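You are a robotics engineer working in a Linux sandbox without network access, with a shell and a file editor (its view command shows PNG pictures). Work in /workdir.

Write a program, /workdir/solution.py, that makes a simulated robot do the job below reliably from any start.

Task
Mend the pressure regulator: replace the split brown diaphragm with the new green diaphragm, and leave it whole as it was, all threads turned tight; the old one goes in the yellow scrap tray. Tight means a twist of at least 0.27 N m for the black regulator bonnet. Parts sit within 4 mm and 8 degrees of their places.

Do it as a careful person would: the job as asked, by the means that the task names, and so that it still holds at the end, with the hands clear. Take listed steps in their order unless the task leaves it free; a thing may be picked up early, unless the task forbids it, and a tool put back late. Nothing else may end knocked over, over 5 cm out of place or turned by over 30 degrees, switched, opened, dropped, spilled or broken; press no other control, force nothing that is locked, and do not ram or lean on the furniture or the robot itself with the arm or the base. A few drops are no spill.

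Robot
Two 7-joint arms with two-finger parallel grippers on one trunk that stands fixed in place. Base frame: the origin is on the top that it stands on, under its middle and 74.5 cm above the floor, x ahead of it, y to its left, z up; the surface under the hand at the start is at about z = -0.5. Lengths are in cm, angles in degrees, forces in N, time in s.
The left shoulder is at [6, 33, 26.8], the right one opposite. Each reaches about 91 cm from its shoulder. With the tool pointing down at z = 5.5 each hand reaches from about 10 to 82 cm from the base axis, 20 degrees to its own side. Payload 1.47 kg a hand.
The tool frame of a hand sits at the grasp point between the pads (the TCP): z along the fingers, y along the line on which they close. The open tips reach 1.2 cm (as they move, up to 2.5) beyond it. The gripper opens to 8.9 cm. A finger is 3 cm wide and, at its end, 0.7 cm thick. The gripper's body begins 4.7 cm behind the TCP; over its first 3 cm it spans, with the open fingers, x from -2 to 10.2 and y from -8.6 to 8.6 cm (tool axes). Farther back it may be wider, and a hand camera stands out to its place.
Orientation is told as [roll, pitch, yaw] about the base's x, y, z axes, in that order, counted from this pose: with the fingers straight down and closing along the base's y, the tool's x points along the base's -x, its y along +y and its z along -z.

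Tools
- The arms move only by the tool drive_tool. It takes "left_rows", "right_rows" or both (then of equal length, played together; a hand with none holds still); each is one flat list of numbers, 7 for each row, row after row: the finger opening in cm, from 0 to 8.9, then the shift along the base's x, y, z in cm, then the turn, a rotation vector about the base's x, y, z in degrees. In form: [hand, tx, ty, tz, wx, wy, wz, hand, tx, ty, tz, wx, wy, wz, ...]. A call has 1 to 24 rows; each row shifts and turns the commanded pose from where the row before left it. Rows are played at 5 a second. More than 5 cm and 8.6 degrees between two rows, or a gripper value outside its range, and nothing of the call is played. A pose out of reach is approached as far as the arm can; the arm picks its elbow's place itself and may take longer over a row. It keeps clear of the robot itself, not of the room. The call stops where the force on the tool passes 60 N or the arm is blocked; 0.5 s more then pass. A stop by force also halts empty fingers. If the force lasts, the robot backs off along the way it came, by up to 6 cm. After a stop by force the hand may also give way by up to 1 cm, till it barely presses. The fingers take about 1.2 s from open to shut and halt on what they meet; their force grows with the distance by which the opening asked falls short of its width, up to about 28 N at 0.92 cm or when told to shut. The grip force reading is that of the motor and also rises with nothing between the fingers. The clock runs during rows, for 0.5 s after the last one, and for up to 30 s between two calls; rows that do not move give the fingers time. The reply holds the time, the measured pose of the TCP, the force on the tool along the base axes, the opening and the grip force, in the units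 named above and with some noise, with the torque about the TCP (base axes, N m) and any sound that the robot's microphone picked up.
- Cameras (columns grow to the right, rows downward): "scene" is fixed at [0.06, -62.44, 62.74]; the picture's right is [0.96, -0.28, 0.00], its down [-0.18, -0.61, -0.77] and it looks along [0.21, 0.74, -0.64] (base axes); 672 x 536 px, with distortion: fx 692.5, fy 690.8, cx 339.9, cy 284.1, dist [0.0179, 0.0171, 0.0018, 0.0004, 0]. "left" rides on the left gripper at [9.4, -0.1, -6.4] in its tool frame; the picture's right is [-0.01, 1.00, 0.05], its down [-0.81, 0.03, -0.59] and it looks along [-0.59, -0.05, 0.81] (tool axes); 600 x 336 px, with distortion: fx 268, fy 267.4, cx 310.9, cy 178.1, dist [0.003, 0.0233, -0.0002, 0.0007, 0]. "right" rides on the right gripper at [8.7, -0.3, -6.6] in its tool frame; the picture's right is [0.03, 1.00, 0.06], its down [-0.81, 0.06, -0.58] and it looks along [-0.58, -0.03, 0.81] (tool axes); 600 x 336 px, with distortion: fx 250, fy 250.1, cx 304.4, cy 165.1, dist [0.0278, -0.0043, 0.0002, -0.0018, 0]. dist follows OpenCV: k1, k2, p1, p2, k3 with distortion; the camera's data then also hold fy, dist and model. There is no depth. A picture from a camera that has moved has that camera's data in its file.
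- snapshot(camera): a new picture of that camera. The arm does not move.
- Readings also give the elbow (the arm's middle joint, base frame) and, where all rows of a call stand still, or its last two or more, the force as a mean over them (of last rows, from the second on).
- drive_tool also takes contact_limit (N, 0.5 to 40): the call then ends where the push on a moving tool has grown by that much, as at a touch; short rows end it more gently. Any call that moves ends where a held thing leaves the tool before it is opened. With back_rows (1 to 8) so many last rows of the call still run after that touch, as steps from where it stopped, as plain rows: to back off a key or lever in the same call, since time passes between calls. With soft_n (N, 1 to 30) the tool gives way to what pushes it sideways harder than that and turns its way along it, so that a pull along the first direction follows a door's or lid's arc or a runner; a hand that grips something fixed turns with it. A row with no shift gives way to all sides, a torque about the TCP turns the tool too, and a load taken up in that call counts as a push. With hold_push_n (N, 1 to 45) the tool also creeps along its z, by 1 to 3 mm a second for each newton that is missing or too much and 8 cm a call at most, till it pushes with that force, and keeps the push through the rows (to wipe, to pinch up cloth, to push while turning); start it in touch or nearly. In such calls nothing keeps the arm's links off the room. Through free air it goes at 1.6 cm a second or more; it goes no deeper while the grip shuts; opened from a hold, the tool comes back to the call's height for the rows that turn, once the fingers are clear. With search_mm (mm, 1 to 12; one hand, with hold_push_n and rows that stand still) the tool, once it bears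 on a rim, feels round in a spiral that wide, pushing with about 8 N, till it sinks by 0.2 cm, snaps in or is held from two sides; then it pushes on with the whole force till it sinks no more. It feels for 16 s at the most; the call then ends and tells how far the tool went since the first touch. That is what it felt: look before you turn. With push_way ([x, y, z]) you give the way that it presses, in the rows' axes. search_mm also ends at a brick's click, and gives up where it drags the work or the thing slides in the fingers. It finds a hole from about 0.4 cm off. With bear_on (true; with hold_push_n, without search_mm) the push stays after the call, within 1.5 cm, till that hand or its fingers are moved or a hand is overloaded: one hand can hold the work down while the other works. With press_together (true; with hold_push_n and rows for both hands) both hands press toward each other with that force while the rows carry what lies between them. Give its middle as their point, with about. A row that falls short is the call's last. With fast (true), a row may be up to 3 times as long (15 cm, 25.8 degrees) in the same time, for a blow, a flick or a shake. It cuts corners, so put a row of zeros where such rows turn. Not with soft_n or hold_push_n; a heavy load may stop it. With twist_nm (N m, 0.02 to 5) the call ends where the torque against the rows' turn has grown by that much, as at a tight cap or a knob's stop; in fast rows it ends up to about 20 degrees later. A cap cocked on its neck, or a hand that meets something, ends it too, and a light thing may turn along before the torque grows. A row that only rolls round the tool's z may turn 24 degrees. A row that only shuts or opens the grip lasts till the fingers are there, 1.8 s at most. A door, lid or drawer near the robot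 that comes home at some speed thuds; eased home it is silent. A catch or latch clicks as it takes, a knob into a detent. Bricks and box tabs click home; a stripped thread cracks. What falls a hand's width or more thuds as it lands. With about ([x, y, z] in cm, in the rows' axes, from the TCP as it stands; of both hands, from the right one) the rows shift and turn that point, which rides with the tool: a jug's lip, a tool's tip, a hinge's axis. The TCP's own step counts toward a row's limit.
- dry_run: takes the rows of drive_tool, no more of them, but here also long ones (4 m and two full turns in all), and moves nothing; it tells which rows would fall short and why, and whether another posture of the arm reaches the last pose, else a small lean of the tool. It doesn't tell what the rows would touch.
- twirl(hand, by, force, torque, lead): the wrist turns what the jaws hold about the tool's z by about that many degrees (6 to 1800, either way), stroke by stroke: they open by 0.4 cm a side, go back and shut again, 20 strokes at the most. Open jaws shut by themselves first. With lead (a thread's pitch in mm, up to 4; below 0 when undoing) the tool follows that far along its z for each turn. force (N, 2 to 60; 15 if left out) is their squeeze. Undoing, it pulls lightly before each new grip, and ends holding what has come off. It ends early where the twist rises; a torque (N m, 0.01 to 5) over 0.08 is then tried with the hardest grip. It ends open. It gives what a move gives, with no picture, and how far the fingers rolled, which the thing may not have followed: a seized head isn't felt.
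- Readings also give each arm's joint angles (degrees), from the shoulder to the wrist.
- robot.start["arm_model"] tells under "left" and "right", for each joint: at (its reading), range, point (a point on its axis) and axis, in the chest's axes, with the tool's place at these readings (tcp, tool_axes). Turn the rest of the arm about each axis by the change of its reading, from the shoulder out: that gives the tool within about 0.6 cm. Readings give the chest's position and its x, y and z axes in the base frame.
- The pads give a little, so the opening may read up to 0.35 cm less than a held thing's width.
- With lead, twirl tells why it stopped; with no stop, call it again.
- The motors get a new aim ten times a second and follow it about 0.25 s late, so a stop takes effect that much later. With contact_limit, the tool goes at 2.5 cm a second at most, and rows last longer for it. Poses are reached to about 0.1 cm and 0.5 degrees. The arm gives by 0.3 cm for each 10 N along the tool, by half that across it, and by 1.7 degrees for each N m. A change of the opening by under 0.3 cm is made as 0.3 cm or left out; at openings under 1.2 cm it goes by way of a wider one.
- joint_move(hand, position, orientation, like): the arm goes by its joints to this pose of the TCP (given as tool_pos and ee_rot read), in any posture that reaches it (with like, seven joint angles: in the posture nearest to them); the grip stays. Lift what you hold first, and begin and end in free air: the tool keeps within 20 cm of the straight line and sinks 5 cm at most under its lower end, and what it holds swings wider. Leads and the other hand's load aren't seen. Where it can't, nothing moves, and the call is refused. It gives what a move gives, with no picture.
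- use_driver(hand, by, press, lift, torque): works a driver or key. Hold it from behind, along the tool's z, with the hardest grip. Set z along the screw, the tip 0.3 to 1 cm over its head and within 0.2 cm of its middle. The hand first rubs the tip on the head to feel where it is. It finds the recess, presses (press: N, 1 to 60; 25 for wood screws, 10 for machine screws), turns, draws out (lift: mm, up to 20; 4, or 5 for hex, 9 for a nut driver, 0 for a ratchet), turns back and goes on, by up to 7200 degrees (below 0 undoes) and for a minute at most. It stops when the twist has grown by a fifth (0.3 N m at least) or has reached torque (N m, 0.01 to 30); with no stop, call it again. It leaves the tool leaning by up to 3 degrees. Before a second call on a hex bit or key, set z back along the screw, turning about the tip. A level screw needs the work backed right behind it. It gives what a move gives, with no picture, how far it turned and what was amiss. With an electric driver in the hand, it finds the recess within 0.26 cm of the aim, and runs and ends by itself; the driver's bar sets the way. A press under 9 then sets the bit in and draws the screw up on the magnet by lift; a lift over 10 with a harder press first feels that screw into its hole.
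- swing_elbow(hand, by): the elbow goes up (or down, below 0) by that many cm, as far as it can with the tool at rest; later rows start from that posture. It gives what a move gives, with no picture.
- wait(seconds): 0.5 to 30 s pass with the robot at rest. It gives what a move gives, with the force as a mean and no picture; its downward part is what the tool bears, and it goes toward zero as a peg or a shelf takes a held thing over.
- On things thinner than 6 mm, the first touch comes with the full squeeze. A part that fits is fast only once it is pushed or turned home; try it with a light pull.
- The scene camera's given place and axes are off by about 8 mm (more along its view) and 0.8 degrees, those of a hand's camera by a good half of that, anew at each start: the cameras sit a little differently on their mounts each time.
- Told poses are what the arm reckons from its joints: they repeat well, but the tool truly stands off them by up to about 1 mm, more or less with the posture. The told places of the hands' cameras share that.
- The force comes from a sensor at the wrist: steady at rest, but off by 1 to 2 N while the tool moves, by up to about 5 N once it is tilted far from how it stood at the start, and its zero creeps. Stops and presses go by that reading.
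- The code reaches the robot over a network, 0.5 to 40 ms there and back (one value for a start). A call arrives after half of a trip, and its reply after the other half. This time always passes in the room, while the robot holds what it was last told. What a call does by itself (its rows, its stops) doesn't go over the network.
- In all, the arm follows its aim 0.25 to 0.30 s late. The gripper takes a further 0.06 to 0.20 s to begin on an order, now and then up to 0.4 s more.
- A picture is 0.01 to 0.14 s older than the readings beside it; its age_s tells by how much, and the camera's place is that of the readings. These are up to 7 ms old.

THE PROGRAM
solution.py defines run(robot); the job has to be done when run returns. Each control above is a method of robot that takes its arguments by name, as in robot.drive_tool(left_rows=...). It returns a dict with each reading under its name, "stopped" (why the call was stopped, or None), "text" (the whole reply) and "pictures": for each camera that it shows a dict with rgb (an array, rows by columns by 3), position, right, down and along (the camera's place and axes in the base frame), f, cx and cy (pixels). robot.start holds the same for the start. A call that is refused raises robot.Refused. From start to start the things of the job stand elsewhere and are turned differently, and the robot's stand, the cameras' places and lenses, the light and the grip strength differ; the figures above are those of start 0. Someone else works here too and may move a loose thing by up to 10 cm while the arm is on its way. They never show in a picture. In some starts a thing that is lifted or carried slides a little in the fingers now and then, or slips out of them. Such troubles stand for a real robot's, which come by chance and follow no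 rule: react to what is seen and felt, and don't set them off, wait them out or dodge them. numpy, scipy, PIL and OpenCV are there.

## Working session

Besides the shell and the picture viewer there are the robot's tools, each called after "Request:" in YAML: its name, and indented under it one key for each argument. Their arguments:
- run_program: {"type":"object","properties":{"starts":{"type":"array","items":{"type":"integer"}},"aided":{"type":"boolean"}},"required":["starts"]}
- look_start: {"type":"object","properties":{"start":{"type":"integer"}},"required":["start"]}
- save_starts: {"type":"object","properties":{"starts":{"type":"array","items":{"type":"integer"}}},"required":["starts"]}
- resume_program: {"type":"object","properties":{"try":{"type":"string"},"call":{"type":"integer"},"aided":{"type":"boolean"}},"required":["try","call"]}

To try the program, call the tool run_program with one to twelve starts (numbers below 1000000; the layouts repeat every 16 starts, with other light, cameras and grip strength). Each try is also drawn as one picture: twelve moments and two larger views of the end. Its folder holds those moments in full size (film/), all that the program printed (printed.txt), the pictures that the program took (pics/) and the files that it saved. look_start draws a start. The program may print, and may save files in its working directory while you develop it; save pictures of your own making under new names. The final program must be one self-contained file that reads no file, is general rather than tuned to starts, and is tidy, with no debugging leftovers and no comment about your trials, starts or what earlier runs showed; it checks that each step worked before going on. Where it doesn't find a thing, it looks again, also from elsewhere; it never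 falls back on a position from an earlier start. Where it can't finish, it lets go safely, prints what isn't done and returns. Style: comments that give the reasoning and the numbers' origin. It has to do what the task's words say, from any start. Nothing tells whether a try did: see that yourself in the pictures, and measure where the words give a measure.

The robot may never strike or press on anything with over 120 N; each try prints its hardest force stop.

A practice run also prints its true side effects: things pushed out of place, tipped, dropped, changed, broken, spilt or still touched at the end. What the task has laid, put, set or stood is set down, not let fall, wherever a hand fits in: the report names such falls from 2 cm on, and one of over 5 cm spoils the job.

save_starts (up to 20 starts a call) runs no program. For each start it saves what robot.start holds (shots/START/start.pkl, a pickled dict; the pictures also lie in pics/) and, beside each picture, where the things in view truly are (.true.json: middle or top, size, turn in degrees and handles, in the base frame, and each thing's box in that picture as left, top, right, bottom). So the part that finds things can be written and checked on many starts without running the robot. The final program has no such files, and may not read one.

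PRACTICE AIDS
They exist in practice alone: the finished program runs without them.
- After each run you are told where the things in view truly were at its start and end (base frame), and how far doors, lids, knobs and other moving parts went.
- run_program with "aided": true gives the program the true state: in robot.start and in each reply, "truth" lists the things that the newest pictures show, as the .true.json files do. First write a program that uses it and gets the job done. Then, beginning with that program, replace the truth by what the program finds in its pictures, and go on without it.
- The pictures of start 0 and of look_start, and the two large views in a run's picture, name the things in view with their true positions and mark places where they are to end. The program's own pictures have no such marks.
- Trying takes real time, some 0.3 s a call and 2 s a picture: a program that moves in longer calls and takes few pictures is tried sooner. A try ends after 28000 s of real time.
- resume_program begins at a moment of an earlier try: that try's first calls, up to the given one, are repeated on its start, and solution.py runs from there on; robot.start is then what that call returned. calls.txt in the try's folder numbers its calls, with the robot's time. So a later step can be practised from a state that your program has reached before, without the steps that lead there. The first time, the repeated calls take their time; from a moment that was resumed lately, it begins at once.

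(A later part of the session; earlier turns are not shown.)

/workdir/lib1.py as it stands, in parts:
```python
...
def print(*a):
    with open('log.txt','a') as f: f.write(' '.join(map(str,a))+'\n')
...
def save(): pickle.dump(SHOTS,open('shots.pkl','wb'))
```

```bash
cd /workdir; cut -c1-140 runs/014_start0/log.txt | sed 's/ gap .*//; s/ t [0-9.]* p/ /; s/yaw [-0-9.]* //'
```

```text
L 20  [43.55 46.75 51.95] F [-0.4  0.1 -0.2] T [-0.02 -0.06  0.  ]
  ang -60 [17, 17, 17, 24, 20, 19]
  ang -30 [17, 15, 13, 20, 16, 15]
L 65  [22.84 69.25 52.05] F [-0.5  0.1  0.3] T [-0.03 -0.05  0.  ]
  ang -60 [17, 14, 14, 21, 17, 17]
  ang -30 [17, 17, 17, 24, 20, 19]
L 110  [-7.82 70.58 52.  ] F [ 0.   0.7 -0.7] T [-0.09  0.01  0.  ]
  ang -60 [17, 14, 11, 17, 13, 12]
  ang -30 [17, 15, 13, 20, 16, 15]
trunk ang -30 [12, 10, 6, 8, 5, 0] h
trunk ang 0 [12, 10, 6, 7, 5, 0] h
trunk ang 25 [12, 10, 6, 8, 5, 0] h
right [5.9, -16.7] 30 (row 4: joint 2, 4 at its end (1 is at the shoulder);  another posture of the arm reaches )
right [5.9, -16.7] 60 (row 4: joint 2, 4 at its end (1 is at the shoulder);  another posture of the arm reaches )
right [5.9, -16.7] 90 (row 4: joint 2, 4 at its end (1 is at the shoulder);  another posture of the arm reaches )
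right [5.9, -16.7] 120 (row 4: joint 2, 4 at its end (1 is at the shoulder);  another posture of the arm reaches )
right [5.9, -16.7] 150 (row 4: joint 2, 4 at its end (1 is at the shoulder);  another posture of the arm reaches )
right [5.9, -16.7] 180 (row 4: joint 2, 4 at its end (1 is at the shoulder);  another posture of the arm reaches )
right [5.9, -16.7] 210 (row 4: joint 2, 4 at its end (1 is at the shoulder);  another posture of the arm reaches )
right [5.9, -16.7] 240 (row 4: joint 2, 4 at its end (1 is at the shoulder);  another posture of the arm reaches )
right [5.9, -16.7] 270 (row 4: joint 2, 4 at its end (1 is at the shoulder);  another posture of the arm reaches )
right [5.9, -16.7] 300 (row 4: joint 2, 4 at its end (1 is at the shoulder);  another posture of the arm reaches )
right [5.9, -16.7] 330 (row 3: joint 4, 7 at its end (1 is at the shoulder);  another posture of the arm reaches )
left [1, 14] 30 every row is in reach
left [1, 14] 60 every row is in reach
left [1, 14] 90 every row is in reach
left [1, 14] 120 every row is in reach
left [1, 14] 150 every row is in reach
left [1, 14] 180 every row is in reach
left [1, 14] 210 every row is in reach
left [1, 14] 240 every row is in reach
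left [1, 14] 270 every row is in reach
left [1, 14] 300 every row is in reach
left [1, 14] 330 every row is in reach
left [5.9, -16.7] 30 (row 2: meet the other arm;  no clear posture reaches  from here;  [-7.0, 13.0, 0.0] degrees )
left [5.9, -16.7] 60 (row 2: meet the other arm;  no clear posture reaches  from here;  [-13.0, 8.0, 0.0] degrees )
left [5.9, -16.7] 90 (row 2: meet the other arm;  no clear posture reaches  from here;  [-15.0, 0.0, 0.0] degrees )
left [5.9, -16.7] 120 (row 2: meet the other arm;  no clear posture reaches  from here;  [-13.0, -7.0, 0.0] degrees )
left [5.9, -16.7] 150 (row 2: meet the other arm;  no clear posture reaches  from here;  [-8.0, -13.0, 0.0] degrees )
left [5.9, -16.7] 180 (row 2: meet the other arm;  no clear posture reaches  from here;  [-11.0, -11.0, 0.0] degrees )
left [5.9, -16.7] 210 (row 2: meet the other arm;  no clear posture reaches  from here;  [-4.0, -14.0, 0.0] degrees )
left [5.9, -16.7] 240 (row 2: meet the other arm;  no clear posture reaches  from here;  [-8.0, -13.0, 0.0] degrees )
left [5.9, -16.7] 270 (row 2: meet the other arm;  no clear posture reaches  from here;  [-11.0, -11.0, 0.0] degrees )
left [5.9, -16.7] 300 (row 2: meet the other arm;  no clear posture reaches  from here;  [-4.0, -14.0, 0.0] degrees )
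left [5.9, -16.7] 330 (row 2: meet the other arm;  no clear posture reaches  from here;  [-8.0, -13.0, 0.0] degrees )
touch 0  [ 36.01 -27.97   1.96] F [-0.3 -0.3  0.5] T [ 0.03 -0.01  0.01]
   press  [ 36.01 -27.97   1.96] F [-0.9 -0.3  2.9] T [0.05 0.05 0.02]
touch 10  [ 36.   -28.07   2.16] F [-0.1  0.4  1.5] T [-0.07  0.02  0.01]
   press  [ 36.01 -28.07   2.16] F [-1.4  0.4  3.9] T [-0.09 -0.03 -0.01]
touch 20  [ 35.92 -28.03   2.31] F [-0.3  0.6  1.7] T [-0.11 -0.08 -0.01]
   press  [ 35.92 -28.04   2.31] F [-1.2  0.7  4.8] T [-0.15 -0.04  0.  ]
touch 30  [ 35.99 -27.98   2.37] F [-0.6  0.8  2.4] T [-0.23 -0.15 -0.01]
   press  [ 35.99 -27.98   2.37] F [-1.5  0.7  5.6] T [-0.23 -0.14 -0.01]
touch 45  [ 36.03 -27.97   2.31] F [-1.   1.3  3.6] T [-0.4  -0.24 -0.01]
   press  [ 36.03 -27.97   2.3 ] F [-1.4  1.   6.8] T [-0.41 -0.22 -0.01]
touch 60  [ 35.98 -27.96   2.02] F [-0.6  1.2  4.8] T [-0.57 -0.33  0.01]
   press  [ 35.98 -27.95   2.02] F [-1.6  0.4 11.8] T [-0.52 -0.29 -0.04]
touch 70  [ 35.98 -28.     1.84] F [-0.9  1.2  4.8] T [-0.63 -0.39 -0.03]
   press  [ 36.01 -27.99   1.79] F [-2.   1.8  8.2] T [-0.89 -0.55 -0.04]
touch -15  [ 35.99 -27.96   2.24] F [ 0.6 -0.6  0.4] T [0.07 0.07 0.  ]
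   press  [ 35.99 -27.96   2.24] F [-0.9 -1.3  3.6] T [0.1  0.07 0.03]
touch -30  [ 36.09 -27.94   2.37] F [ 0.5 -0.8 -0.7] T [0.04 0.03 0.01]
   press  [ 36.09 -27.94   2.37] F [-0.6 -1.1  2.7] T [0.03 0.06 0.02]
```

```bash
cd /workdir && ls && cat lib1.py && sed -n '/^def run/,$p' aided1.py | head -5; wc -l *.py; nproc; free -g
```

```text
aided1.py
lay.py
lib0.py
lib1.py
mont.py
pics
runs
shots
solution.py
start0
v.py
import numpy as np, pickle
from scipy.spatial.transform import Rotation as Rot
BASE={'left':np.array([6.,33.]),'right':np.array([6.,-33.])}
def ori(roll=0,pitch=0,yaw=0): return Rot.from_euler('xyz',[roll,pitch,yaw],degrees=True)
def wrap(a): return (a+180)%360-180
def tip(g): return 1.2+np.sqrt(5.5**2-(g/2-0.9)**2)-4.204
KEYS={'bonnet':'bonnet','cap':'adjusting cap','seat':'spring seat','bearing':'bearing','spring':'range spring','ring':'slip ring','old':'brown','new':'green dia','tray':'tray','leaflet':'leaflet'}
T={};SHOTS=[];LOG=[]
def print(*a):
    with open('log.txt','a') as f: f.write(' '.join(map(str,a))+'\n')
class Arm:
    def __init__(s,robot,side):
        s.r=robot;s.side=side;s.held=None;s.rel=None;s.sync(robot.start);s.g=8.9
    def sync(s,rep):
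        s.last=rep;k=s.side
        s.p=np.array(rep[k+'_tool_pos'],float);s.R=ori(*rep[k+'_ee_rot']);s.yaw=rep[k+'_ee_rot'][2]
        s.F=np.array(rep[k+'_wrist_force']);s.T=np.array(rep[k+'_wrist_torque']);s.gap=rep[k+'_finger_gap'];s.J=rep[k+'_joint angles']
        s.note(rep)
        for ln in rep['text'].split('\n'):
            if ln.startswith('heard') or (ln.startswith('stopped') and 'as was asked' not in ln and 'amount asked' not in ln): print('  >',rep['time'],ln[:150])
        return rep
    def note(s,rep):
        for t in rep.get('truth',[]) or []:
            for k,n in KEYS.items():
                if n in t['name'] and 'centre' in t:
                    c=np.array(t['centre'])
                    if k==s.held:
                        rel=s.R.inv().apply(c-s.p)
                        if s.rel is None or np.abs(rel-s.rel[0]).max()>.14 or abs(t['tilt']-s.rel[1])>1:
                            print('  REL' if s.rel is None else '  SLIDE',s.last['time'],k,rel.round(2),t['tilt'],'gap',s.gap,'p',s.p);s.rel=(rel,t['tilt'])
                    elif k in T and not(s.held,k) in(('bonnet','cap'),('seat','bearing')) and (np.abs(c-T[k]['centre']).max()>.25 or abs(t['tilt']-T[k]['tilt'])>3):
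                        print('  MOVED',s.last['time'],k,T[k]['centre'],'->',t['centre'],t['tilt'],'tool',s.p)
                    T[k]=t
    def show(s,tag=''):
        print(tag,'t',s.last['time'],'p',s.p,'yaw',s.yaw,'F',s.F,'T',s.T,'gap',s.gap,'J',np.round(s.J).astype(int))
    def rows(s,rows,**kw):
        while rows:
            rep=s.sync(s.r.drive_tool(**{s.side+'_rows':[float(v) for row in rows[:24] for v in row]},**kw));rows=rows[24:]
            if rep['stopped']:break
        return rep
    def bearing(s,p):
        d=np.array(p[:2])-BASE[s.side];return np.degrees(np.arctan2(d[1],d[0]))
    def go(s,p=None,yaw=None,pitch=0,roll=0,g=None,step=4.,**kw):
        p=s.p if p is None else np.array(p,float);yaw=s.yaw if yaw is None else yaw
        if g is not None: s.g=g
        sg=1 if s.side=='right' else -1
        dy=wrap(yaw-s.yaw);j=s.J[6]+sg*(wrap(s.bearing(p)-s.bearing(s.p))-dy)
        dy+=sg*(j-wrap(j))
        e0=np.array(s.last[s.side+'_ee_rot']);e1=np.array([roll,pitch,e0[2]+dy])
        d=p-s.p
        n=int(max(1,np.ceil(np.linalg.norm(d)/step),np.ceil(np.abs(e1-e0).sum()/8.4)))
        Rs=[ori(*(e0+(e1-e0)*i/n)) for i in range(n+1)]
        rep=s.rows([[s.g,*(d/n),*(Rs[i+1]*Rs[i].inv()).as_rotvec(degrees=True)] for i in range(n)],**kw)
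        if not rep['stopped'] and np.linalg.norm(s.p-p)>.5: s.show('SHORT of %s'%p)
        return rep
    def like(s,p,yaw):
        sg=1 if s.side=='right' else -1
        r=np.linalg.norm(np.array(p[:2])-BASE[s.side])-7.6;h=p[2]+24.7-26.8;d=min(np.hypot(r,h),64.5)
        el=np.degrees(np.arccos((29.77**2+35.12**2-d*d)/(2*29.77*35.12)))
        j2=np.degrees(np.arctan2(r,h)-np.arccos(np.clip((29.77**2+d*d-35.12**2)/(2*29.77*d),-1,1)))-10.2
        return [float(v) for v in [sg*s.bearing(p),j2,0,202.9-el,0,el-22.9-j2,sg*wrap(180+s.bearing(p)-yaw)]]
    def tidy(s,force=False):
        e=np.array(s.last[s.side+'_elbow'][:2])-BASE[s.side];b=np.radians(s.bearing(s.p));off=-e[0]*np.sin(b)+e[1]*np.cos(b)
        if abs(off)>4 or abs(s.J[2])>30 or force:
            s.show('tidy %.1f'%off)
            try: s.sync(s.r.joint_move(hand=s.side,position=[float(v) for v in s.p],orientation=s.last[s.side+'_ee_rot'],like=s.like(s.p,s.yaw)))
            except s.r.Refused as e: print('REFUSED',e)
            s.show('tidied')
    def settle(s,p,yaw=None):
        for i in range(4):
            s.go(p,yaw)
            if np.linalg.norm((s.p-p)[:2])<.03 and abs(s.p[2]-p[2])<.06: break
    def grip(s,g):
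        s.g=g;return s.rows([[g,0,0,0,0,0,0]])
    def shift(s,d,**kw): return s.rows([[s.g,*d,0,0,0]],**kw)
    def roll(s,deg,step=24,**kw):
        n=int(np.ceil(abs(deg)/step));return s.rows([[s.g,0,0,0,0,0,deg/n]]*n,**kw)
    def pic(s,tag,cam=None):
        cam=cam or s.side
        rep=s.r.snapshot(camera=cam);s.note(rep)
        SHOTS.append(dict(tag=tag,cam=cam,pic=rep['pictures'][cam],p=s.p.copy(),rot=s.last[s.side+'_ee_rot'],gap=s.gap,truth=rep.get('truth'),T=dict(T),t=s.last['time']))
def save(): pickle.dump(SHOTS,open('shots.pkl','wb'))
def run(robot):
    try: job(robot)
    finally: save()
def job(robot):
    a=Arm(robot,'right');l=Arm(robot,'left');a.show('R');l.show('L')
  211 aided1.py
    9 lay.py
   50 lib0.py
   82 lib1.py
   12 mont.py
  124 solution.py
   18 v.py
  506 total
2
               total        used        free      shared  buff/cache   available
Mem:               3           0           3           0           0           3
Swap:              0           0           0
```

```bash
cd /workdir && diff <(cat lib1.py) <(head -n $(wc -l < lib1.py) aided1.py) | head; tail -n +$(( $(wc -l < lib1.py) + 1 )) aided1.py; cat v.py mont.py lay.py
```

```text
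def C(k): return np.array(T[k]['centre'],float)
def hand_discs(xy,yaw,h,gap):
    c,s=np.cos(np.radians(yaw)),np.sin(np.radians(yaw));out=[]
    for x,y,r,b in [(0,gap/2+.5,1.8,-2.5),(0,-gap/2-.5,1.8,-2.5),(0,gap/2+2.5,2,1.),(0,-gap/2-2.5,2,1.),(0,3,4.2,4.7),(0,-3,4.2,4.7),(-6,0,2.5,4.7),(-9.4,0,3.2,4.5),(0,0,6.5,12)]:
        out.append((xy[0]+c*x-s*y,xy[1]+s*x+c*y,r,h+b))
    return np.array(out)
def clearance(obs,xy,yaw,h,gap):
    H=hand_discs(xy,yaw,h,gap);O=np.array(obs)
    d=np.hypot(H[:,None,0]-O[:,0],H[:,None,1]-O[:,1])-H[:,None,2]-O[:,2]
    return np.maximum(d,2*(H[:,None,3]-O[:,3])).min()
def run(robot):
    try: job(robot)
    finally: save()
def job(robot):
    a=Arm(robot,'right');l=Arm(robot,'left');a.show('R');l.show('L')
    for h in (l,a): h.go([*h.p[:2],max(h.p[2],37)])
    l.go([32,30,37],yaw=20 if l.J[6]<0 else -30,pitch=30);l.pic('survey');l.show('L')
    l.go([26,58,38],yaw=l.yaw+55);l.go([-4,63,38],yaw=l.yaw+60);l.tidy(True)
    for y in (-25,5):
        a.go([30,y,37],yaw=-20 if y<0 else 20,pitch=30);a.pic('survey');a.show('R')
    a.pic('survey','scene')
    print({k:t['centre'] for k,t in T.items()})
    A=C('cap')[:2];z0=T['leaflet']['foot_top_z'][0];s=(T['cap']['foot_top_z'][1]-z0)/12.9
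    Z=lambda h:z0+h*s
    Y0=min(0,a.bearing(A)-45)
    top=Z(12.9);a.go([*A,top+14],Y0);a.tidy(True)
    for dx,dy,dz,dyaw,pitch,roll in [(0,0,9,0,0,0),(0,0,3.5,0,0,0),(0,0,3.5,-90,0,0),(0,0,3.5,-180,0,0),(0,5,9,-180,0,0),(0,-5,9,-90,0,0),(0,0,5,0,-20,0),(3,0,5,0,20,0)]:
        d=ori(0,0,Y0+dyaw).apply([dx,dy,dz])
        a.go(np.r_[A,top]+d,Y0+dyaw,pitch,roll);a.pic('calib')
    th=np.radians(T['leaflet']['yaw']+90);ex=np.array([np.cos(th),np.sin(th)]);ey=np.array([-ex[1],ex[0]])
    fixed=[(0,0,7.5,99),(*BASE['left'],11,99),(*BASE['right'],11,99),(*A,4.5*s,5*s),(*A,2,12*s)]+[(*(A+u*ey*s+v*ex*s),2.5,4) for u in(-6,-3,3,6) for v in (-2.5,2.5)]
    W,D,_=T['leaflet']['size']
    fixed+=[(*(C('leaflet')[:2]+ey*u+ex*(v-D/2+1)),1.5,(v+1)*1.75) for u in np.linspace(-W/2+.5,W/2-.5,20) for v in range(0,20,2)]
    parked={}
    def obstacles(but=None):
        o=list(fixed)
        if but!='tray':o.append((*C('tray')[:2],7,2.4))
        if but!='new':o.append((*C('new')[:2],3.5,1.7))
        for k,(xy,yaw) in parked.items():
            if k!=but:o.append((*C(k)[:2],2.8 if k=='bonnet' else 2,9.3 if k=='bonnet' else 3.8))
        return o
    def best_yaw(h,xy,hh,gap,but):
        sg=1 if h.side=='right' else -1
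        c=[(min(clearance(obstacles(but),xy,h.bearing(xy)-sg*psi,hh,gap),2.5)-abs(psi-60)/300,h.bearing(xy)-sg*psi) for psi in range(30,331,15)]
        return max(c)
    def spot(k):
        best=None
        for x in np.arange(12,50,2.):
            for y in np.arange(A[1]-20,A[1]+21,2.):
                xy=np.array([x,y]);r=np.linalg.norm(xy-BASE['right'])
                if not 24<r<64 or (y>0 and x<16):continue
                O=np.array(obstacles());room=(np.hypot(O[:,0]-x,O[:,1]-y)-O[:,2]).min()
                if room<4 or (k=='bonnet' and min(np.linalg.norm(xy-C('new')[:2]),np.linalg.norm(xy-C('tray')[:2]))<12):continue
                c,yaw=best_yaw(a,xy,2.8,5.5,None);sc=c-np.linalg.norm(xy-A)*.15
                if best is None or sc>best[0]:best=(sc,xy,yaw)
        print('spot',k,best);return best[1:]
    HI=Z(12.9)+4.5
    def take(h,k):
        h.grip(0);h.held=k;h.rel=None;h.pic('grip '+k)
    def let(h,k,g):
        h.held=None;h.grip(g);h.pic('let '+k)
    def check(h,k):
        if h.gap<.6:
            h.held=None;h.show('LOST '+k);h.pic('lost '+k);h.go([*h.p[:2],25],g=8);h.pic('lost '+k);h.pic('lost','scene');print(T[k]);raise StopIteration
    def setdown(h,k,xy,yaw,z,g):
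        h.go([*xy,h.p[2]],yaw);check(h,k);h.go([*xy,z+1.2],yaw);check(h,k);h.pic('over park '+k)
        h.go([*xy,z-.6],yaw,step=.2,contact_limit=2.5);h.show('down '+k);let(h,k,g);h.go([*xy,HI],yaw)
    def fetch(h,k,w,dz):
        for i in range(3):
            xy=C(k)[:2];yaw=best_yaw(h,xy,dz,w+2,k)[1]
            h.go([*h.p[:2],max(HI,h.p[2])]);h.go([*xy,HI],yaw,g=w+2);h.tidy();h.pic('far '+k)
            h.go([*xy,z0+dz+4],yaw);h.pic('near '+k)
            if np.linalg.norm(C(k)[:2]-xy)>.3:continue
            h.go([*xy,z0+dz],yaw,step=.5,contact_limit=4);h.pic('at '+k)
            if np.linalg.norm(C(k)[:2]-xy)>.3:continue
            h.settle(np.r_[C(k)[:2],z0+dz],yaw);break
        take(h,k);h.show('took '+k)
    try:
        zb=Z(8.6)+tip(3.5*s)
        a.go([*A,top+4],Y0,g=3.5*s+1.4);a.settle(np.r_[A,zb],Y0);a.pic('at bonnet')
        for k in range(7):
            a.roll(-240);a.grip(0)
            if k==0:a.show('grip bonnet s=%.3f'%s)
            a.shift([0,0,.2]);rep=a.roll(240,twist_nm=1.2)
            if k>=3:
                z=a.p[2];a.rows([[0,0,0,.2,0,0,0]]+[[0]*7]*2)
                if a.F[2]>-2.6: break
                a.shift([0,0,-.2])
            a.shift([0,0,-.1]);a.grip(3.5*s+1)
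        a.show('free after %d'%k);a.held='bonnet';a.rel=None;a.pic('grip bonnet')
        P={'bonnet':(3.5,8.6,4.7),'seat':(2.24,9.1,8.4),'spring':(1.92,7.3,5.65),'ring':(3.68,5.9,5.5),'old':(1.1,5.9,5.3),'new':(1.1,5.9,5.3)}
        CLEAR={'bonnet':11.8,'seat':9.0,'spring':6.85,'ring':6.85,'old':5.7,'new':5.7}
        for k in('bonnet','seat','spring','ring','old'):
            w,zt,zf=P[k];w*=s;dz=(zt-zf)*s+tip(w)
            if k!='bonnet':
                a.go([*A,HI],Y0,g=w+1.6);a.tidy();a.pic('far stack '+k);a.settle(np.r_[A,Z(zf)+dz],Y0);a.pic('at stack '+k);take(a,k);a.show('took '+k)
            a.go([*A,Z(CLEAR[k])+1.2+dz],Y0,step=1);check(a,k);a.pic('lifted '+k)
            if k=='old':
                a.pic('tray');xy=C('tray')[:2];setdown(a,k,xy,best_yaw(a,xy,dz,3,'tray')[1],z0+.4+dz,w+1.2)
            else:
                parked[k]=spot(k);setdown(a,k,*parked[k],z0+dz,w+1.6)
        n=C('new')[:2]
        if n[1]>5 and n[0]<12 or np.linalg.norm(n-BASE['right'])>66:
            xy,_=spot('new');a.go([30,-25,30],-30)
            w,zt,zf=P['new'];dz=(zt-zf)*s+tip(w)
            l.go([26,58,38],120);l.go([34,30,32],60);l.go([22,12,25],20);l.tidy(True)
            fetch(l,'new',w,dz);l.go([*l.p[:2],HI]);l.go([18,15,HI],30);setdown(l,'new',xy,best_yaw(l,xy,dz,3,'new')[1],z0+dz,3);l.go([34,30,32],60);l.go([26,58,38],120);l.go([-4,63,38],180);l.tidy(True)
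        for k in('new','ring','spring','seat','bonnet'):
            w,zt,zf=P[k];w*=s;dz=(zt-zf)*s+tip(w)
            fetch(a,k,w,dz);parked.pop(k,0)
            z=Z(CLEAR[k])+1.2+dz
            a.go([*a.p[:2],max(z,z0+10.5+dz if k!='bonnet' else 0)]);check(a,k);a.go([*A,a.p[2]],Y0);check(a,k);a.settle(np.r_[A,z-.6],Y0);check(a,k);a.pic('over stack '+k)
            xy=A-(C(k)[:2]-a.p[:2]) if np.linalg.norm(C(k)[:2]-A)>.15 else A
            a.settle(np.r_[xy,z-.8],Y0)
            a.go([*xy,Z(zf)+dz-.5],Y0,step=.4 if k=='bonnet' else .15,contact_limit=3);a.show('in %s miss %.2f'%(k,a.p[2]-Z(zf)-dz));a.pic('in '+k)
            if k!='bonnet':
                let(a,k,w+1.4);a.go([*A,HI],Y0);a.pic('done '+k);print('   placed',k,(C(k)[:2]-A).round(2),round(T[k]['foot_top_z'][0]-Z(zf),2),T[k]['tilt'])
        a.held=None
        for k in range(8):
            a.shift([0,0,-.2]);rep=a.roll(-240,step=16,twist_nm=.15)
            if rep['stopped']: break
            a.shift([0,0,.1]);a.grip(3.5*s+1);a.roll(240);a.grip(0)
        a.show('snug %d'%k);tq=[]
        for k in range(20):
            a.rows([[0,0,0,0,0,0,-2]]+[[0]*7]*2);tq.append(a.T[2])
            if a.T[2]>.45:break
        print('tq',*tq)
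        a.grip(6);a.go([*A,HI+3],a.yaw);a.go([*A,HI+3],Y0);a.pic('end');print('END',T['bonnet'])
    except StopIteration: pass
import sys,glob
from PIL import Image,ImageDraw
# v.py run cols scale [crop l,t,r,b] idx...
run=glob.glob(f'runs/{sys.argv[1]}*')[0];cols=int(sys.argv[2]);sc=float(sys.argv[3]);rest=sys.argv[4:]
crop=None
if rest and ',' in rest[0]: crop=tuple(map(int,rest[0].split(',')));rest=rest[1:]
f=[x for x in sorted(glob.glob(run+'/pics/*.png')) if not x.split('/')[-1].startswith('000')]
if rest: f=[f[int(i)] for i in rest]
ims=[]
for x in f:
    i=Image.open(x).convert('RGB')
    if 'scene' not in x:i=i.rotate(180)
    if crop:i=i.crop(crop)
    i=i.resize((int(i.width*sc),int(i.height*sc)),Image.LANCZOS);ImageDraw.Draw(i).text((3,3),x.split('/')[-1],fill=(255,255,0));ims.append(i)
w=max(i.width for i in ims);h=max(i.height for i in ims)
M=Image.new('RGB',(w*cols,h*((len(ims)+cols-1)//cols)))
for k,i in enumerate(ims): M.paste(i,(w*(k%cols),h*(k//cols)))
M.save('pics/m1.png');print(len(ims),M.size)
import sys
from PIL import Image
def mont(files,out,cols,scale=1):
    ims=[Image.open(f).convert('RGB') for f in files]
    ims=[i.resize((int(i.width*scale),int(i.height*scale)),Image.LANCZOS) for i in ims]
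    w=max(i.width for i in ims);h=max(i.height for i in ims)
    rows=(len(ims)+cols-1)//cols
    M=Image.new('RGB',(w*cols,h*rows))
    for k,i in enumerate(ims): M.paste(i,(w*(k%cols),h*(k//cols)))
    M.save(out)
if __name__=='__main__':
    mont(sys.argv[4:],sys.argv[1],int(sys.argv[2]),float(sys.argv[3]))
import json,pickle,glob,sys,numpy as np
for s in sorted(int(x.split('/')[1]) for x in glob.glob('shots/*')):
    d=pickle.load(open(f'shots/{s}/start.pkl','rb'))
    th={}
    for c in ['scene','left','right']:
        for t in json.load(open(f'shots/{s}/pics/000_{c}.true.json'))['things']:
            if 'centre' in t and 'hose' not in t['name']: th[t['name']]=t
    print(s,'L',d['left_tool_pos'],'R',d['right_tool_pos'],'cam',d['pictures']['scene']['position'].round(0), d['pictures']['left']['f'],d['pictures']['right']['f'],d['pictures']['left']['rgb'].shape)
    for n,t in th.items(): print('    ',n,t['centre'],t.get('size'),t.get('yaw'),t.get('foot_top_z'))
```

```bash
cd /workdir && ls runs; cat > sh.py <<'E'
import pickle,sys,glob,numpy as np
from PIL import Image,ImageDraw
def load(run): return pickle.load(open(glob.glob(f'runs/{run}')[0]+'/shots.pkl','rb'))
def sheet(ims,cols,out='pics/m1.png'):
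    w=max(i.width for i in ims);h=max(i.height for i in ims)
    M=Image.new('RGB',(w*cols,h*((len(ims)+cols-1)//cols)))
    for k,i in enumerate(ims): M.paste(i,(w*(k%cols),h*(k//cols)))
    M.save(out);print(len(ims),M.size)
def im(s,sc=1,label=None):
    i=Image.fromarray(s['pic']['rgb'])
    if s['cam']!='scene': i=i.rotate(180)
    i=i.resize((int(i.width*sc),int(i.height*sc)),Image.LANCZOS);ImageDraw.Draw(i).text((3,3),label or s['tag'],fill=(255,255,0));return i
if __name__=='__main__':
    S=load(sys.argv[1]);cols=int(sys.argv[2]);sc=float(sys.argv[3]);tags=sys.argv[4:]
    if not tags: print([s['tag'] for s in S])
    else: sheet([im(s,sc) for s in S if any(s['tag'].startswith(t) for t in tags)],cols)
E
python sh.py 013_start4 3 1; python sh.py 013_start4 3 1 survey "at bonnet" "far stack" "lifted bonnet" "far new" "near ring"
```

```text
002_start1
004_start0
005_start0
006_start0
007_start0
008_start0
009_start0
010_start0
011_start0
011_start1
011_start2
011_start3
012_start1
013_start1
013_start10
013_start11
013_start12
013_start13
013_start14
013_start4
013_start5
013_start6
013_start7
013_start8
013_start9
014_start0
['survey', 'survey', 'survey', 'survey', 'calib', 'calib', 'calib', 'calib', 'calib', 'calib', 'calib', 'calib', 'at bonnet', 'grip bonnet', 'lifted bonnet', 'over park bonnet', 'let bonnet', 'far stack seat', 'at stack seat', 'grip seat', 'lifted seat', 'over park seat', 'let seat', 'far stack spring', 'at stack spring', 'grip spring', 'lifted spring', 'over park spring', 'let spring', 'far stack ring', 'at stack ring', 'grip ring', 'lifted ring', 'over park ring', 'let ring', 'far stack old', 'at stack old', 'grip old', 'lifted old', 'tray', 'over park old', 'let old', 'far new', 'near new', 'at new', 'grip new', 'over stack new', 'in new',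 'let new', 'done new', 'far ring', 'near ring', 'at ring', 'grip ring', 'over stack ring', 'in ring', 'let ring', 'done ring', 'far spring', 'near spring', 'at spring', 'grip spring', 'over stack spring', 'in spring', 'let spring', 'done spring', 'far seat', 'near seat', 'at seat', 'grip seat', 'over stack seat', 'in seat', 'let seat', 'done seat', 'far bonnet', 'near bonnet', 'at bonnet', 'grip bonnet', 'over stack bonnet', 'in bonnet', 'end']
13 (2016, 2680)
```

View /workdir/pics/m1.png

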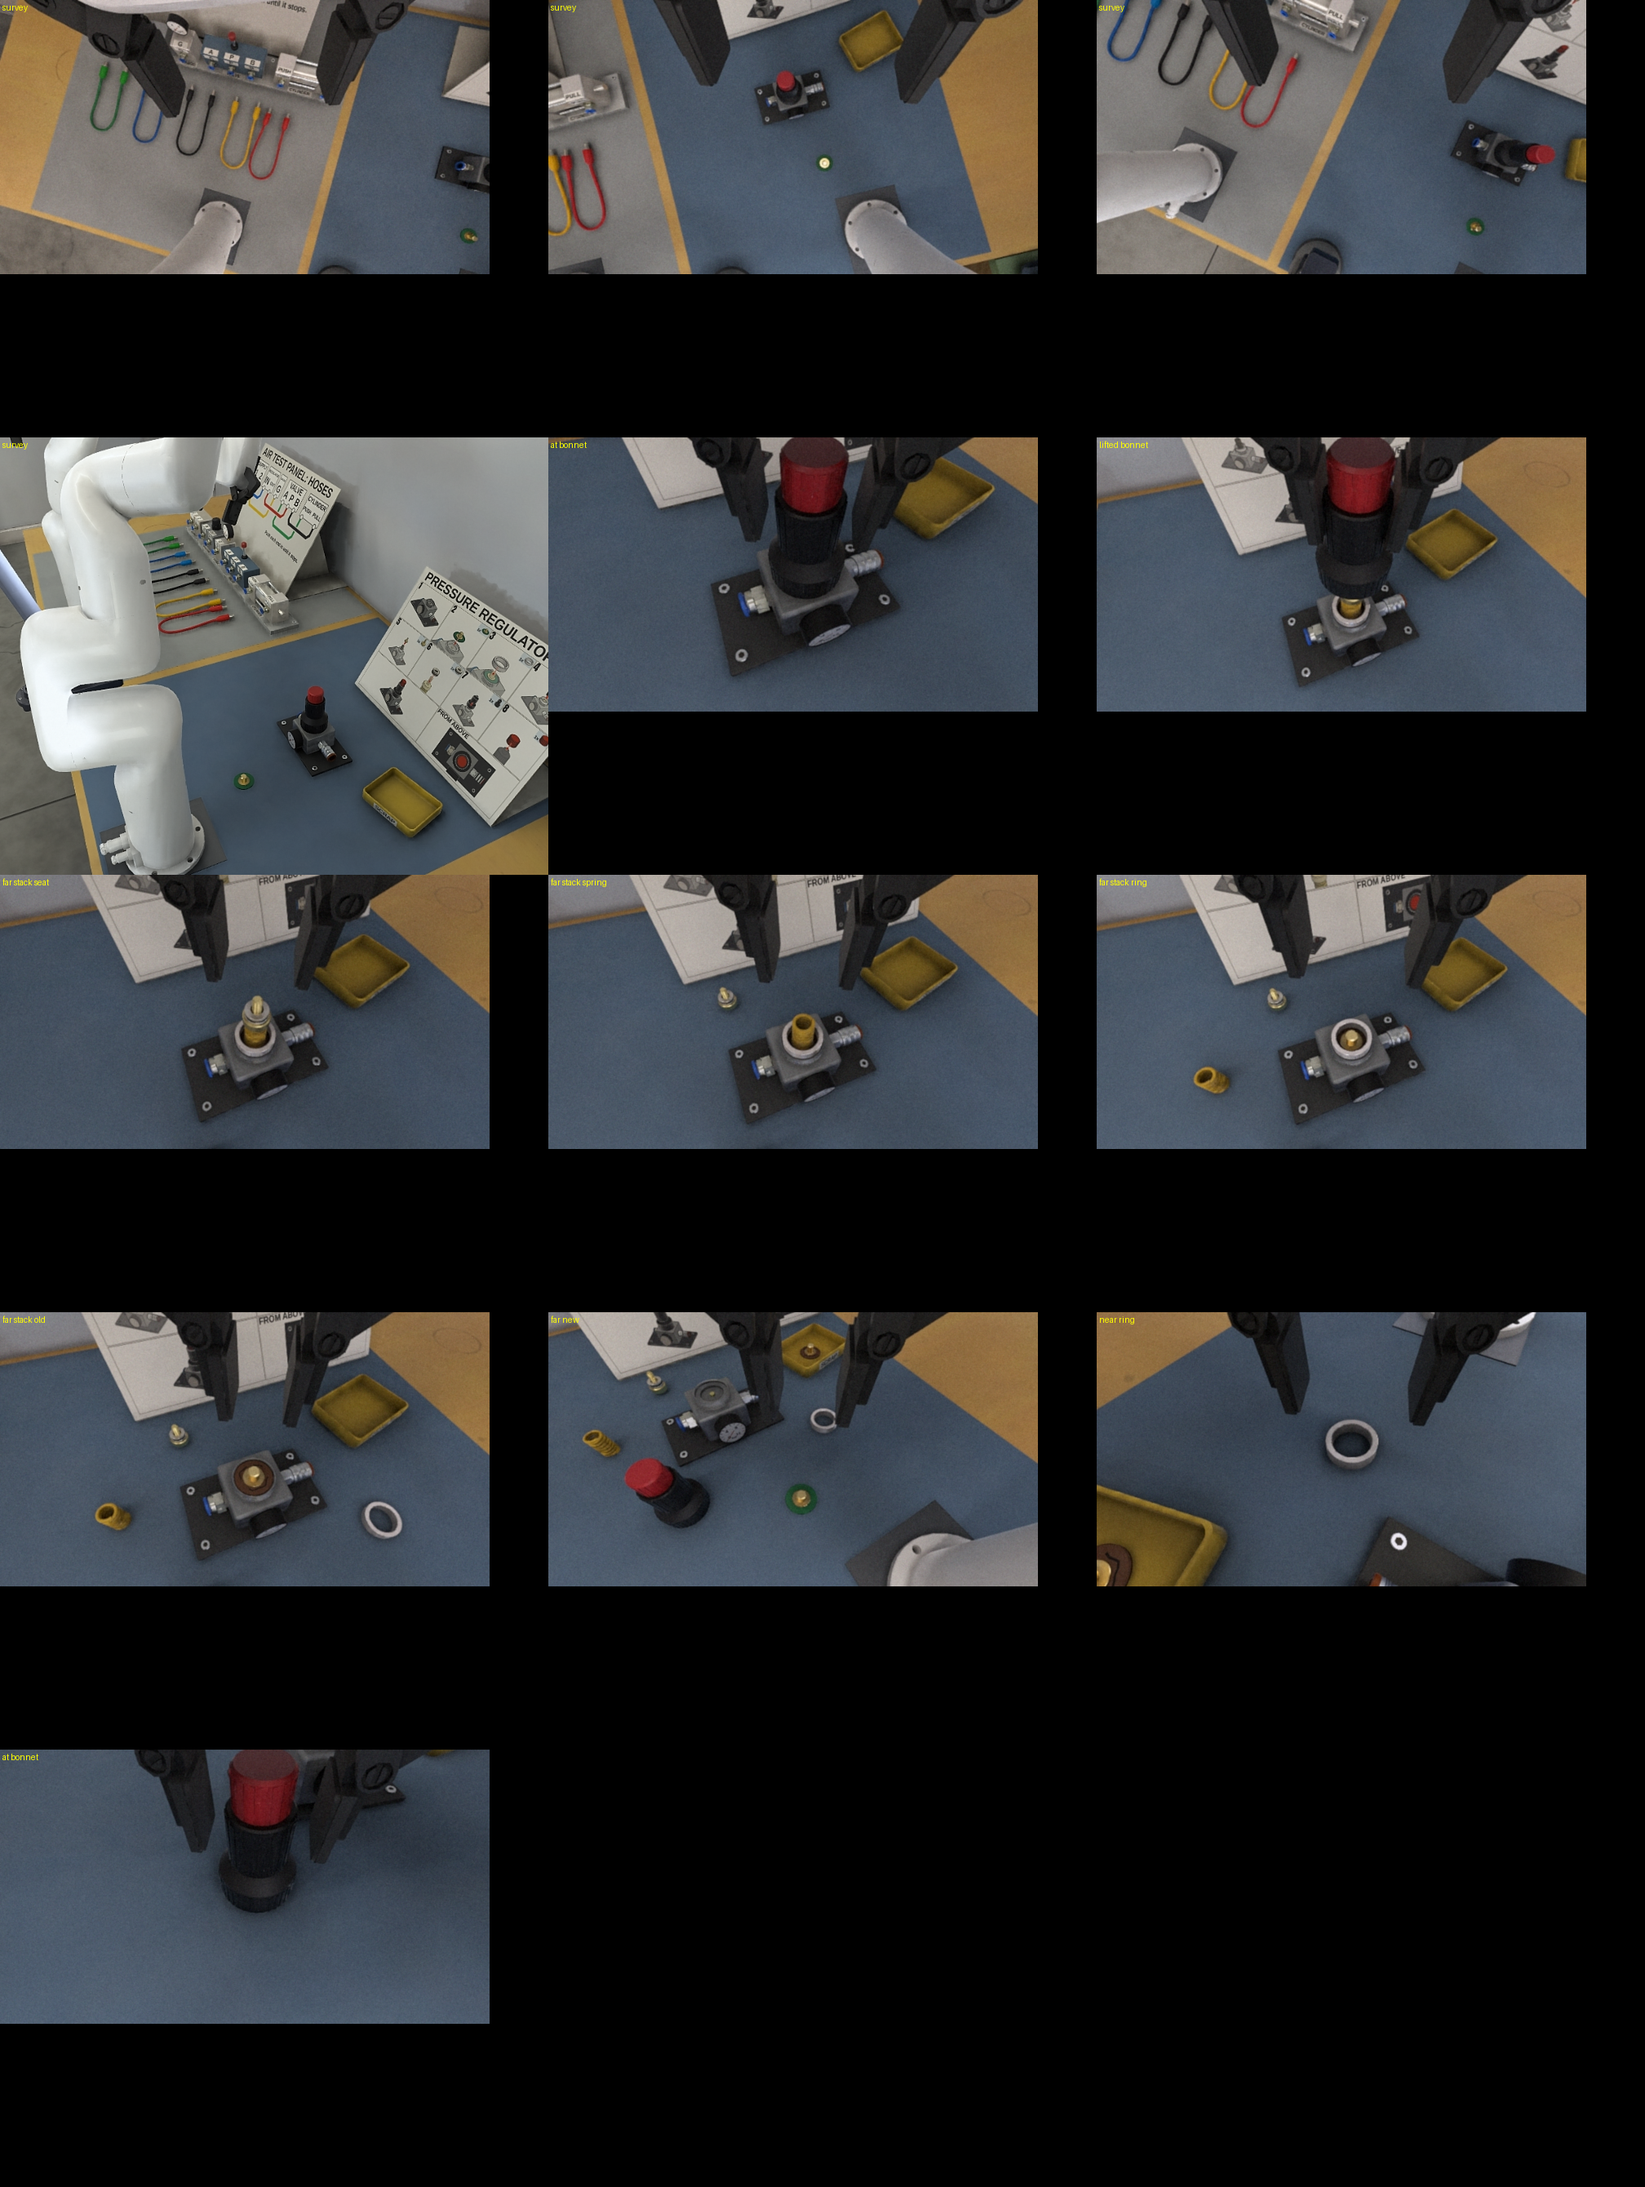

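```bash
cd /workdir && ls runs/013_start6; for r in runs/011_start[0-3] runs/013_*; do echo == $r; grep -E "SLIDE|LOST|held thing|thud" $r/log.txt | cut -c1-150 | head -6; done; python - <<'E'
import json,glob
from sh import load
S=load('013_start4')
for k,t in S[3]['T'].items(): print(k,t)
print([t['name'] for t in S[3]['truth']])
E
```

```text
calls.txt
film
film.png
log.txt
pics
printed.txt
shots.pkl
solution.py
== runs/011_start0
== runs/011_start1
== runs/011_start2
== runs/011_start3
== runs/013_start1
  SLIDE 104.1 bonnet [ 0.05  0.   -3.81] 0 gap 3.59 p [30.04  4.5   6.81]
  SLIDE 287.1 bonnet [-0.03 -0.03 -3.11] 0 gap 3.55 p [29.94  4.32 19.11]
== runs/013_start10
  SLIDE 230.7 spring [ -6.65   3.95 -13.01] 177 gap 0.0 p [29.65 17.17 14.71]
  > 230.7 heard: thud
  > 230.7 stopped in row 8 (right hand): the held thing left the tool; the commanded pose is now the measured one
LOST spring t 230.7 p [29.65 17.17 14.71] yaw -20.1 F [0.6 0.1 0.3] T [-0.01  0.07 -0.02] gap 0.0 J [ 65  20  -1 104   0  55 -95]
== runs/013_start11
  SLIDE 118.8 bonnet [-0.12  0.06 -2.49] 1 gap 3.63 p [ 30.06 -15.73   5.99]
  SLIDE 148.2 spring [-0.09 -0.02 -2.63] 0 gap 2.01 p [ 34.94 -39.73  12.13]
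  SLIDE 322.0 bonnet [ 0.03  0.02 -2.6 ] 0 gap 3.63 p [ 29.56 -29.61  19.  ]
== runs/013_start12
== runs/013_start13
LOST bonnet t 63.4 p [18.58 14.89 23.39] yaw -96.3 F [ 0.2 -0.2 -0.1] T [0.04 0.03 0.  ] gap 0.0 J [ 14   8  64 112  -8  63  -3]
== runs/013_start14
== runs/013_start4
== runs/013_start5
== runs/013_start6
  SLIDE 249.0 seat [ 0.1  -0.07 -6.43] 2 gap 2.24 p [29.88 -2.4  12.93]
  SLIDE 249.6 seat [ -1.77   0.75 -11.89] 0 gap 0.0 p [30.94 -4.14 12.89]
  > 249.6 heard: thud
  > 249.6 stopped in row 1 (right hand): the held thing left the tool; the commanded pose is now the measured one
LOST seat t 249.6 p [30.94 -4.14 12.89] yaw -34.9 F [ 0.   0.  -0.2] T [0.01 0.01 0.  ] gap 0.0 J [  28   -9   21  144    5   45 -100]
== runs/013_start7
  SLIDE 100.3 seat [-0.02  0.05 -1.54] 0 gap 2.28 p [27.72 15.85 13.64]
== runs/013_start8
  SLIDE 186.5 new [ 4.000e-02  1.000e-02 -1.764e+01] 0 gap 0.0 p [ 0.94 14.04 18.34]
  SLIDE 188.9 new [-15.29   7.63 -17.77] 0 gap 0.0 p [18.06 15.04 18.47]
  SLIDE 190.7 new [-30.18  12.9  -17.66] 0 gap 0.0 p [32.05 24.5  18.44]
LOST new t 190.7 p [32.05 24.5  18.44] yaw 41.8 F [-0.1 -0.1 -0.2] T [ 0.02 -0.02  0.  ] gap 0.0 J [  28  -39  -10  157   -7   61 -114]
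== runs/013_start9
  SLIDE 114.8 seat [-0.01  0.11 -1.59] 1 gap 2.23 p [16.03  1.51  2.89]
  SLIDE 212.7 ring [  0.57   0.56 -12.28] 180 gap 2.76 p [20.34 17.31 12.38]
  SLIDE 216.9 ring [ -6.5    0.95 -12.34] 180 gap 2.76 p [26.6  15.57 12.44]
  SLIDE 217.8 ring [-6.54  1.06 -9.85] 180 gap 2.76 p [26.64 15.45  9.95]
  SLIDE 221.2 ring [-12.97   1.93  -9.58] 180 gap 2.76 p [33.07 14.59  9.68]
  SLIDE 224.8 ring [-12.99   1.95  -7.38] 180 gap 2.76 p [33.09 14.57  7.48]
new {'name': 'new green diaphragm', 'centre': [22.0, -26.3, 0.6], 'size': [3.7, 3.7, 1.5], 'yaw': 161.0, 'tilt': 0, 'foot_top_z': [-0.1, 1.4]}
bonnet {'name': 'black regulator bonnet', 'centre': [37.5, -22.9, 8.3], 'size': [5.0, 5.0, 7.5], 'yaw': -89.0, 'tilt': 0, 'foot_top_z': [4.6, 12.0]}
cap {'name': 'red adjusting cap', 'centre': [37.5, -22.9, 11.9], 'size': [2.7, 2.7, 2.0], 'yaw': -89.0, 'tilt': 0, 'foot_top_z': [10.9, 12.9]}
tray {'name': 'yellow scrap tray', 'centre': [44.3, -41.8, 0.9], 'size': [10.8, 8.3, 2.1], 'yaw': -75.0, 'tilt': 0, 'foot_top_z': [-0.1, 2.0]}
leaflet {'name': 'regulator leaflet', 'centre': [63.2, -31.4, 12.5], 'size': [39.8, 18.2, 25.1], 'yaw': -88.0, 'tilt': 0, 'foot_top_z': [-0.1, 25.0]}
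['new green diaphragm', 'black regulator bonnet', 'red adjusting cap', 'yellow scrap tray', 'red hose plug', 'red air hose', 'red hose plug']grep: runs/011_start0/log.txt: No such file or directory
grep: runs/011_start1/log.txt: No such file or directory
grep: runs/011_start2/log.txt: No such file or directory
grep: runs/011_start3/log.txt: No such file or directory
```

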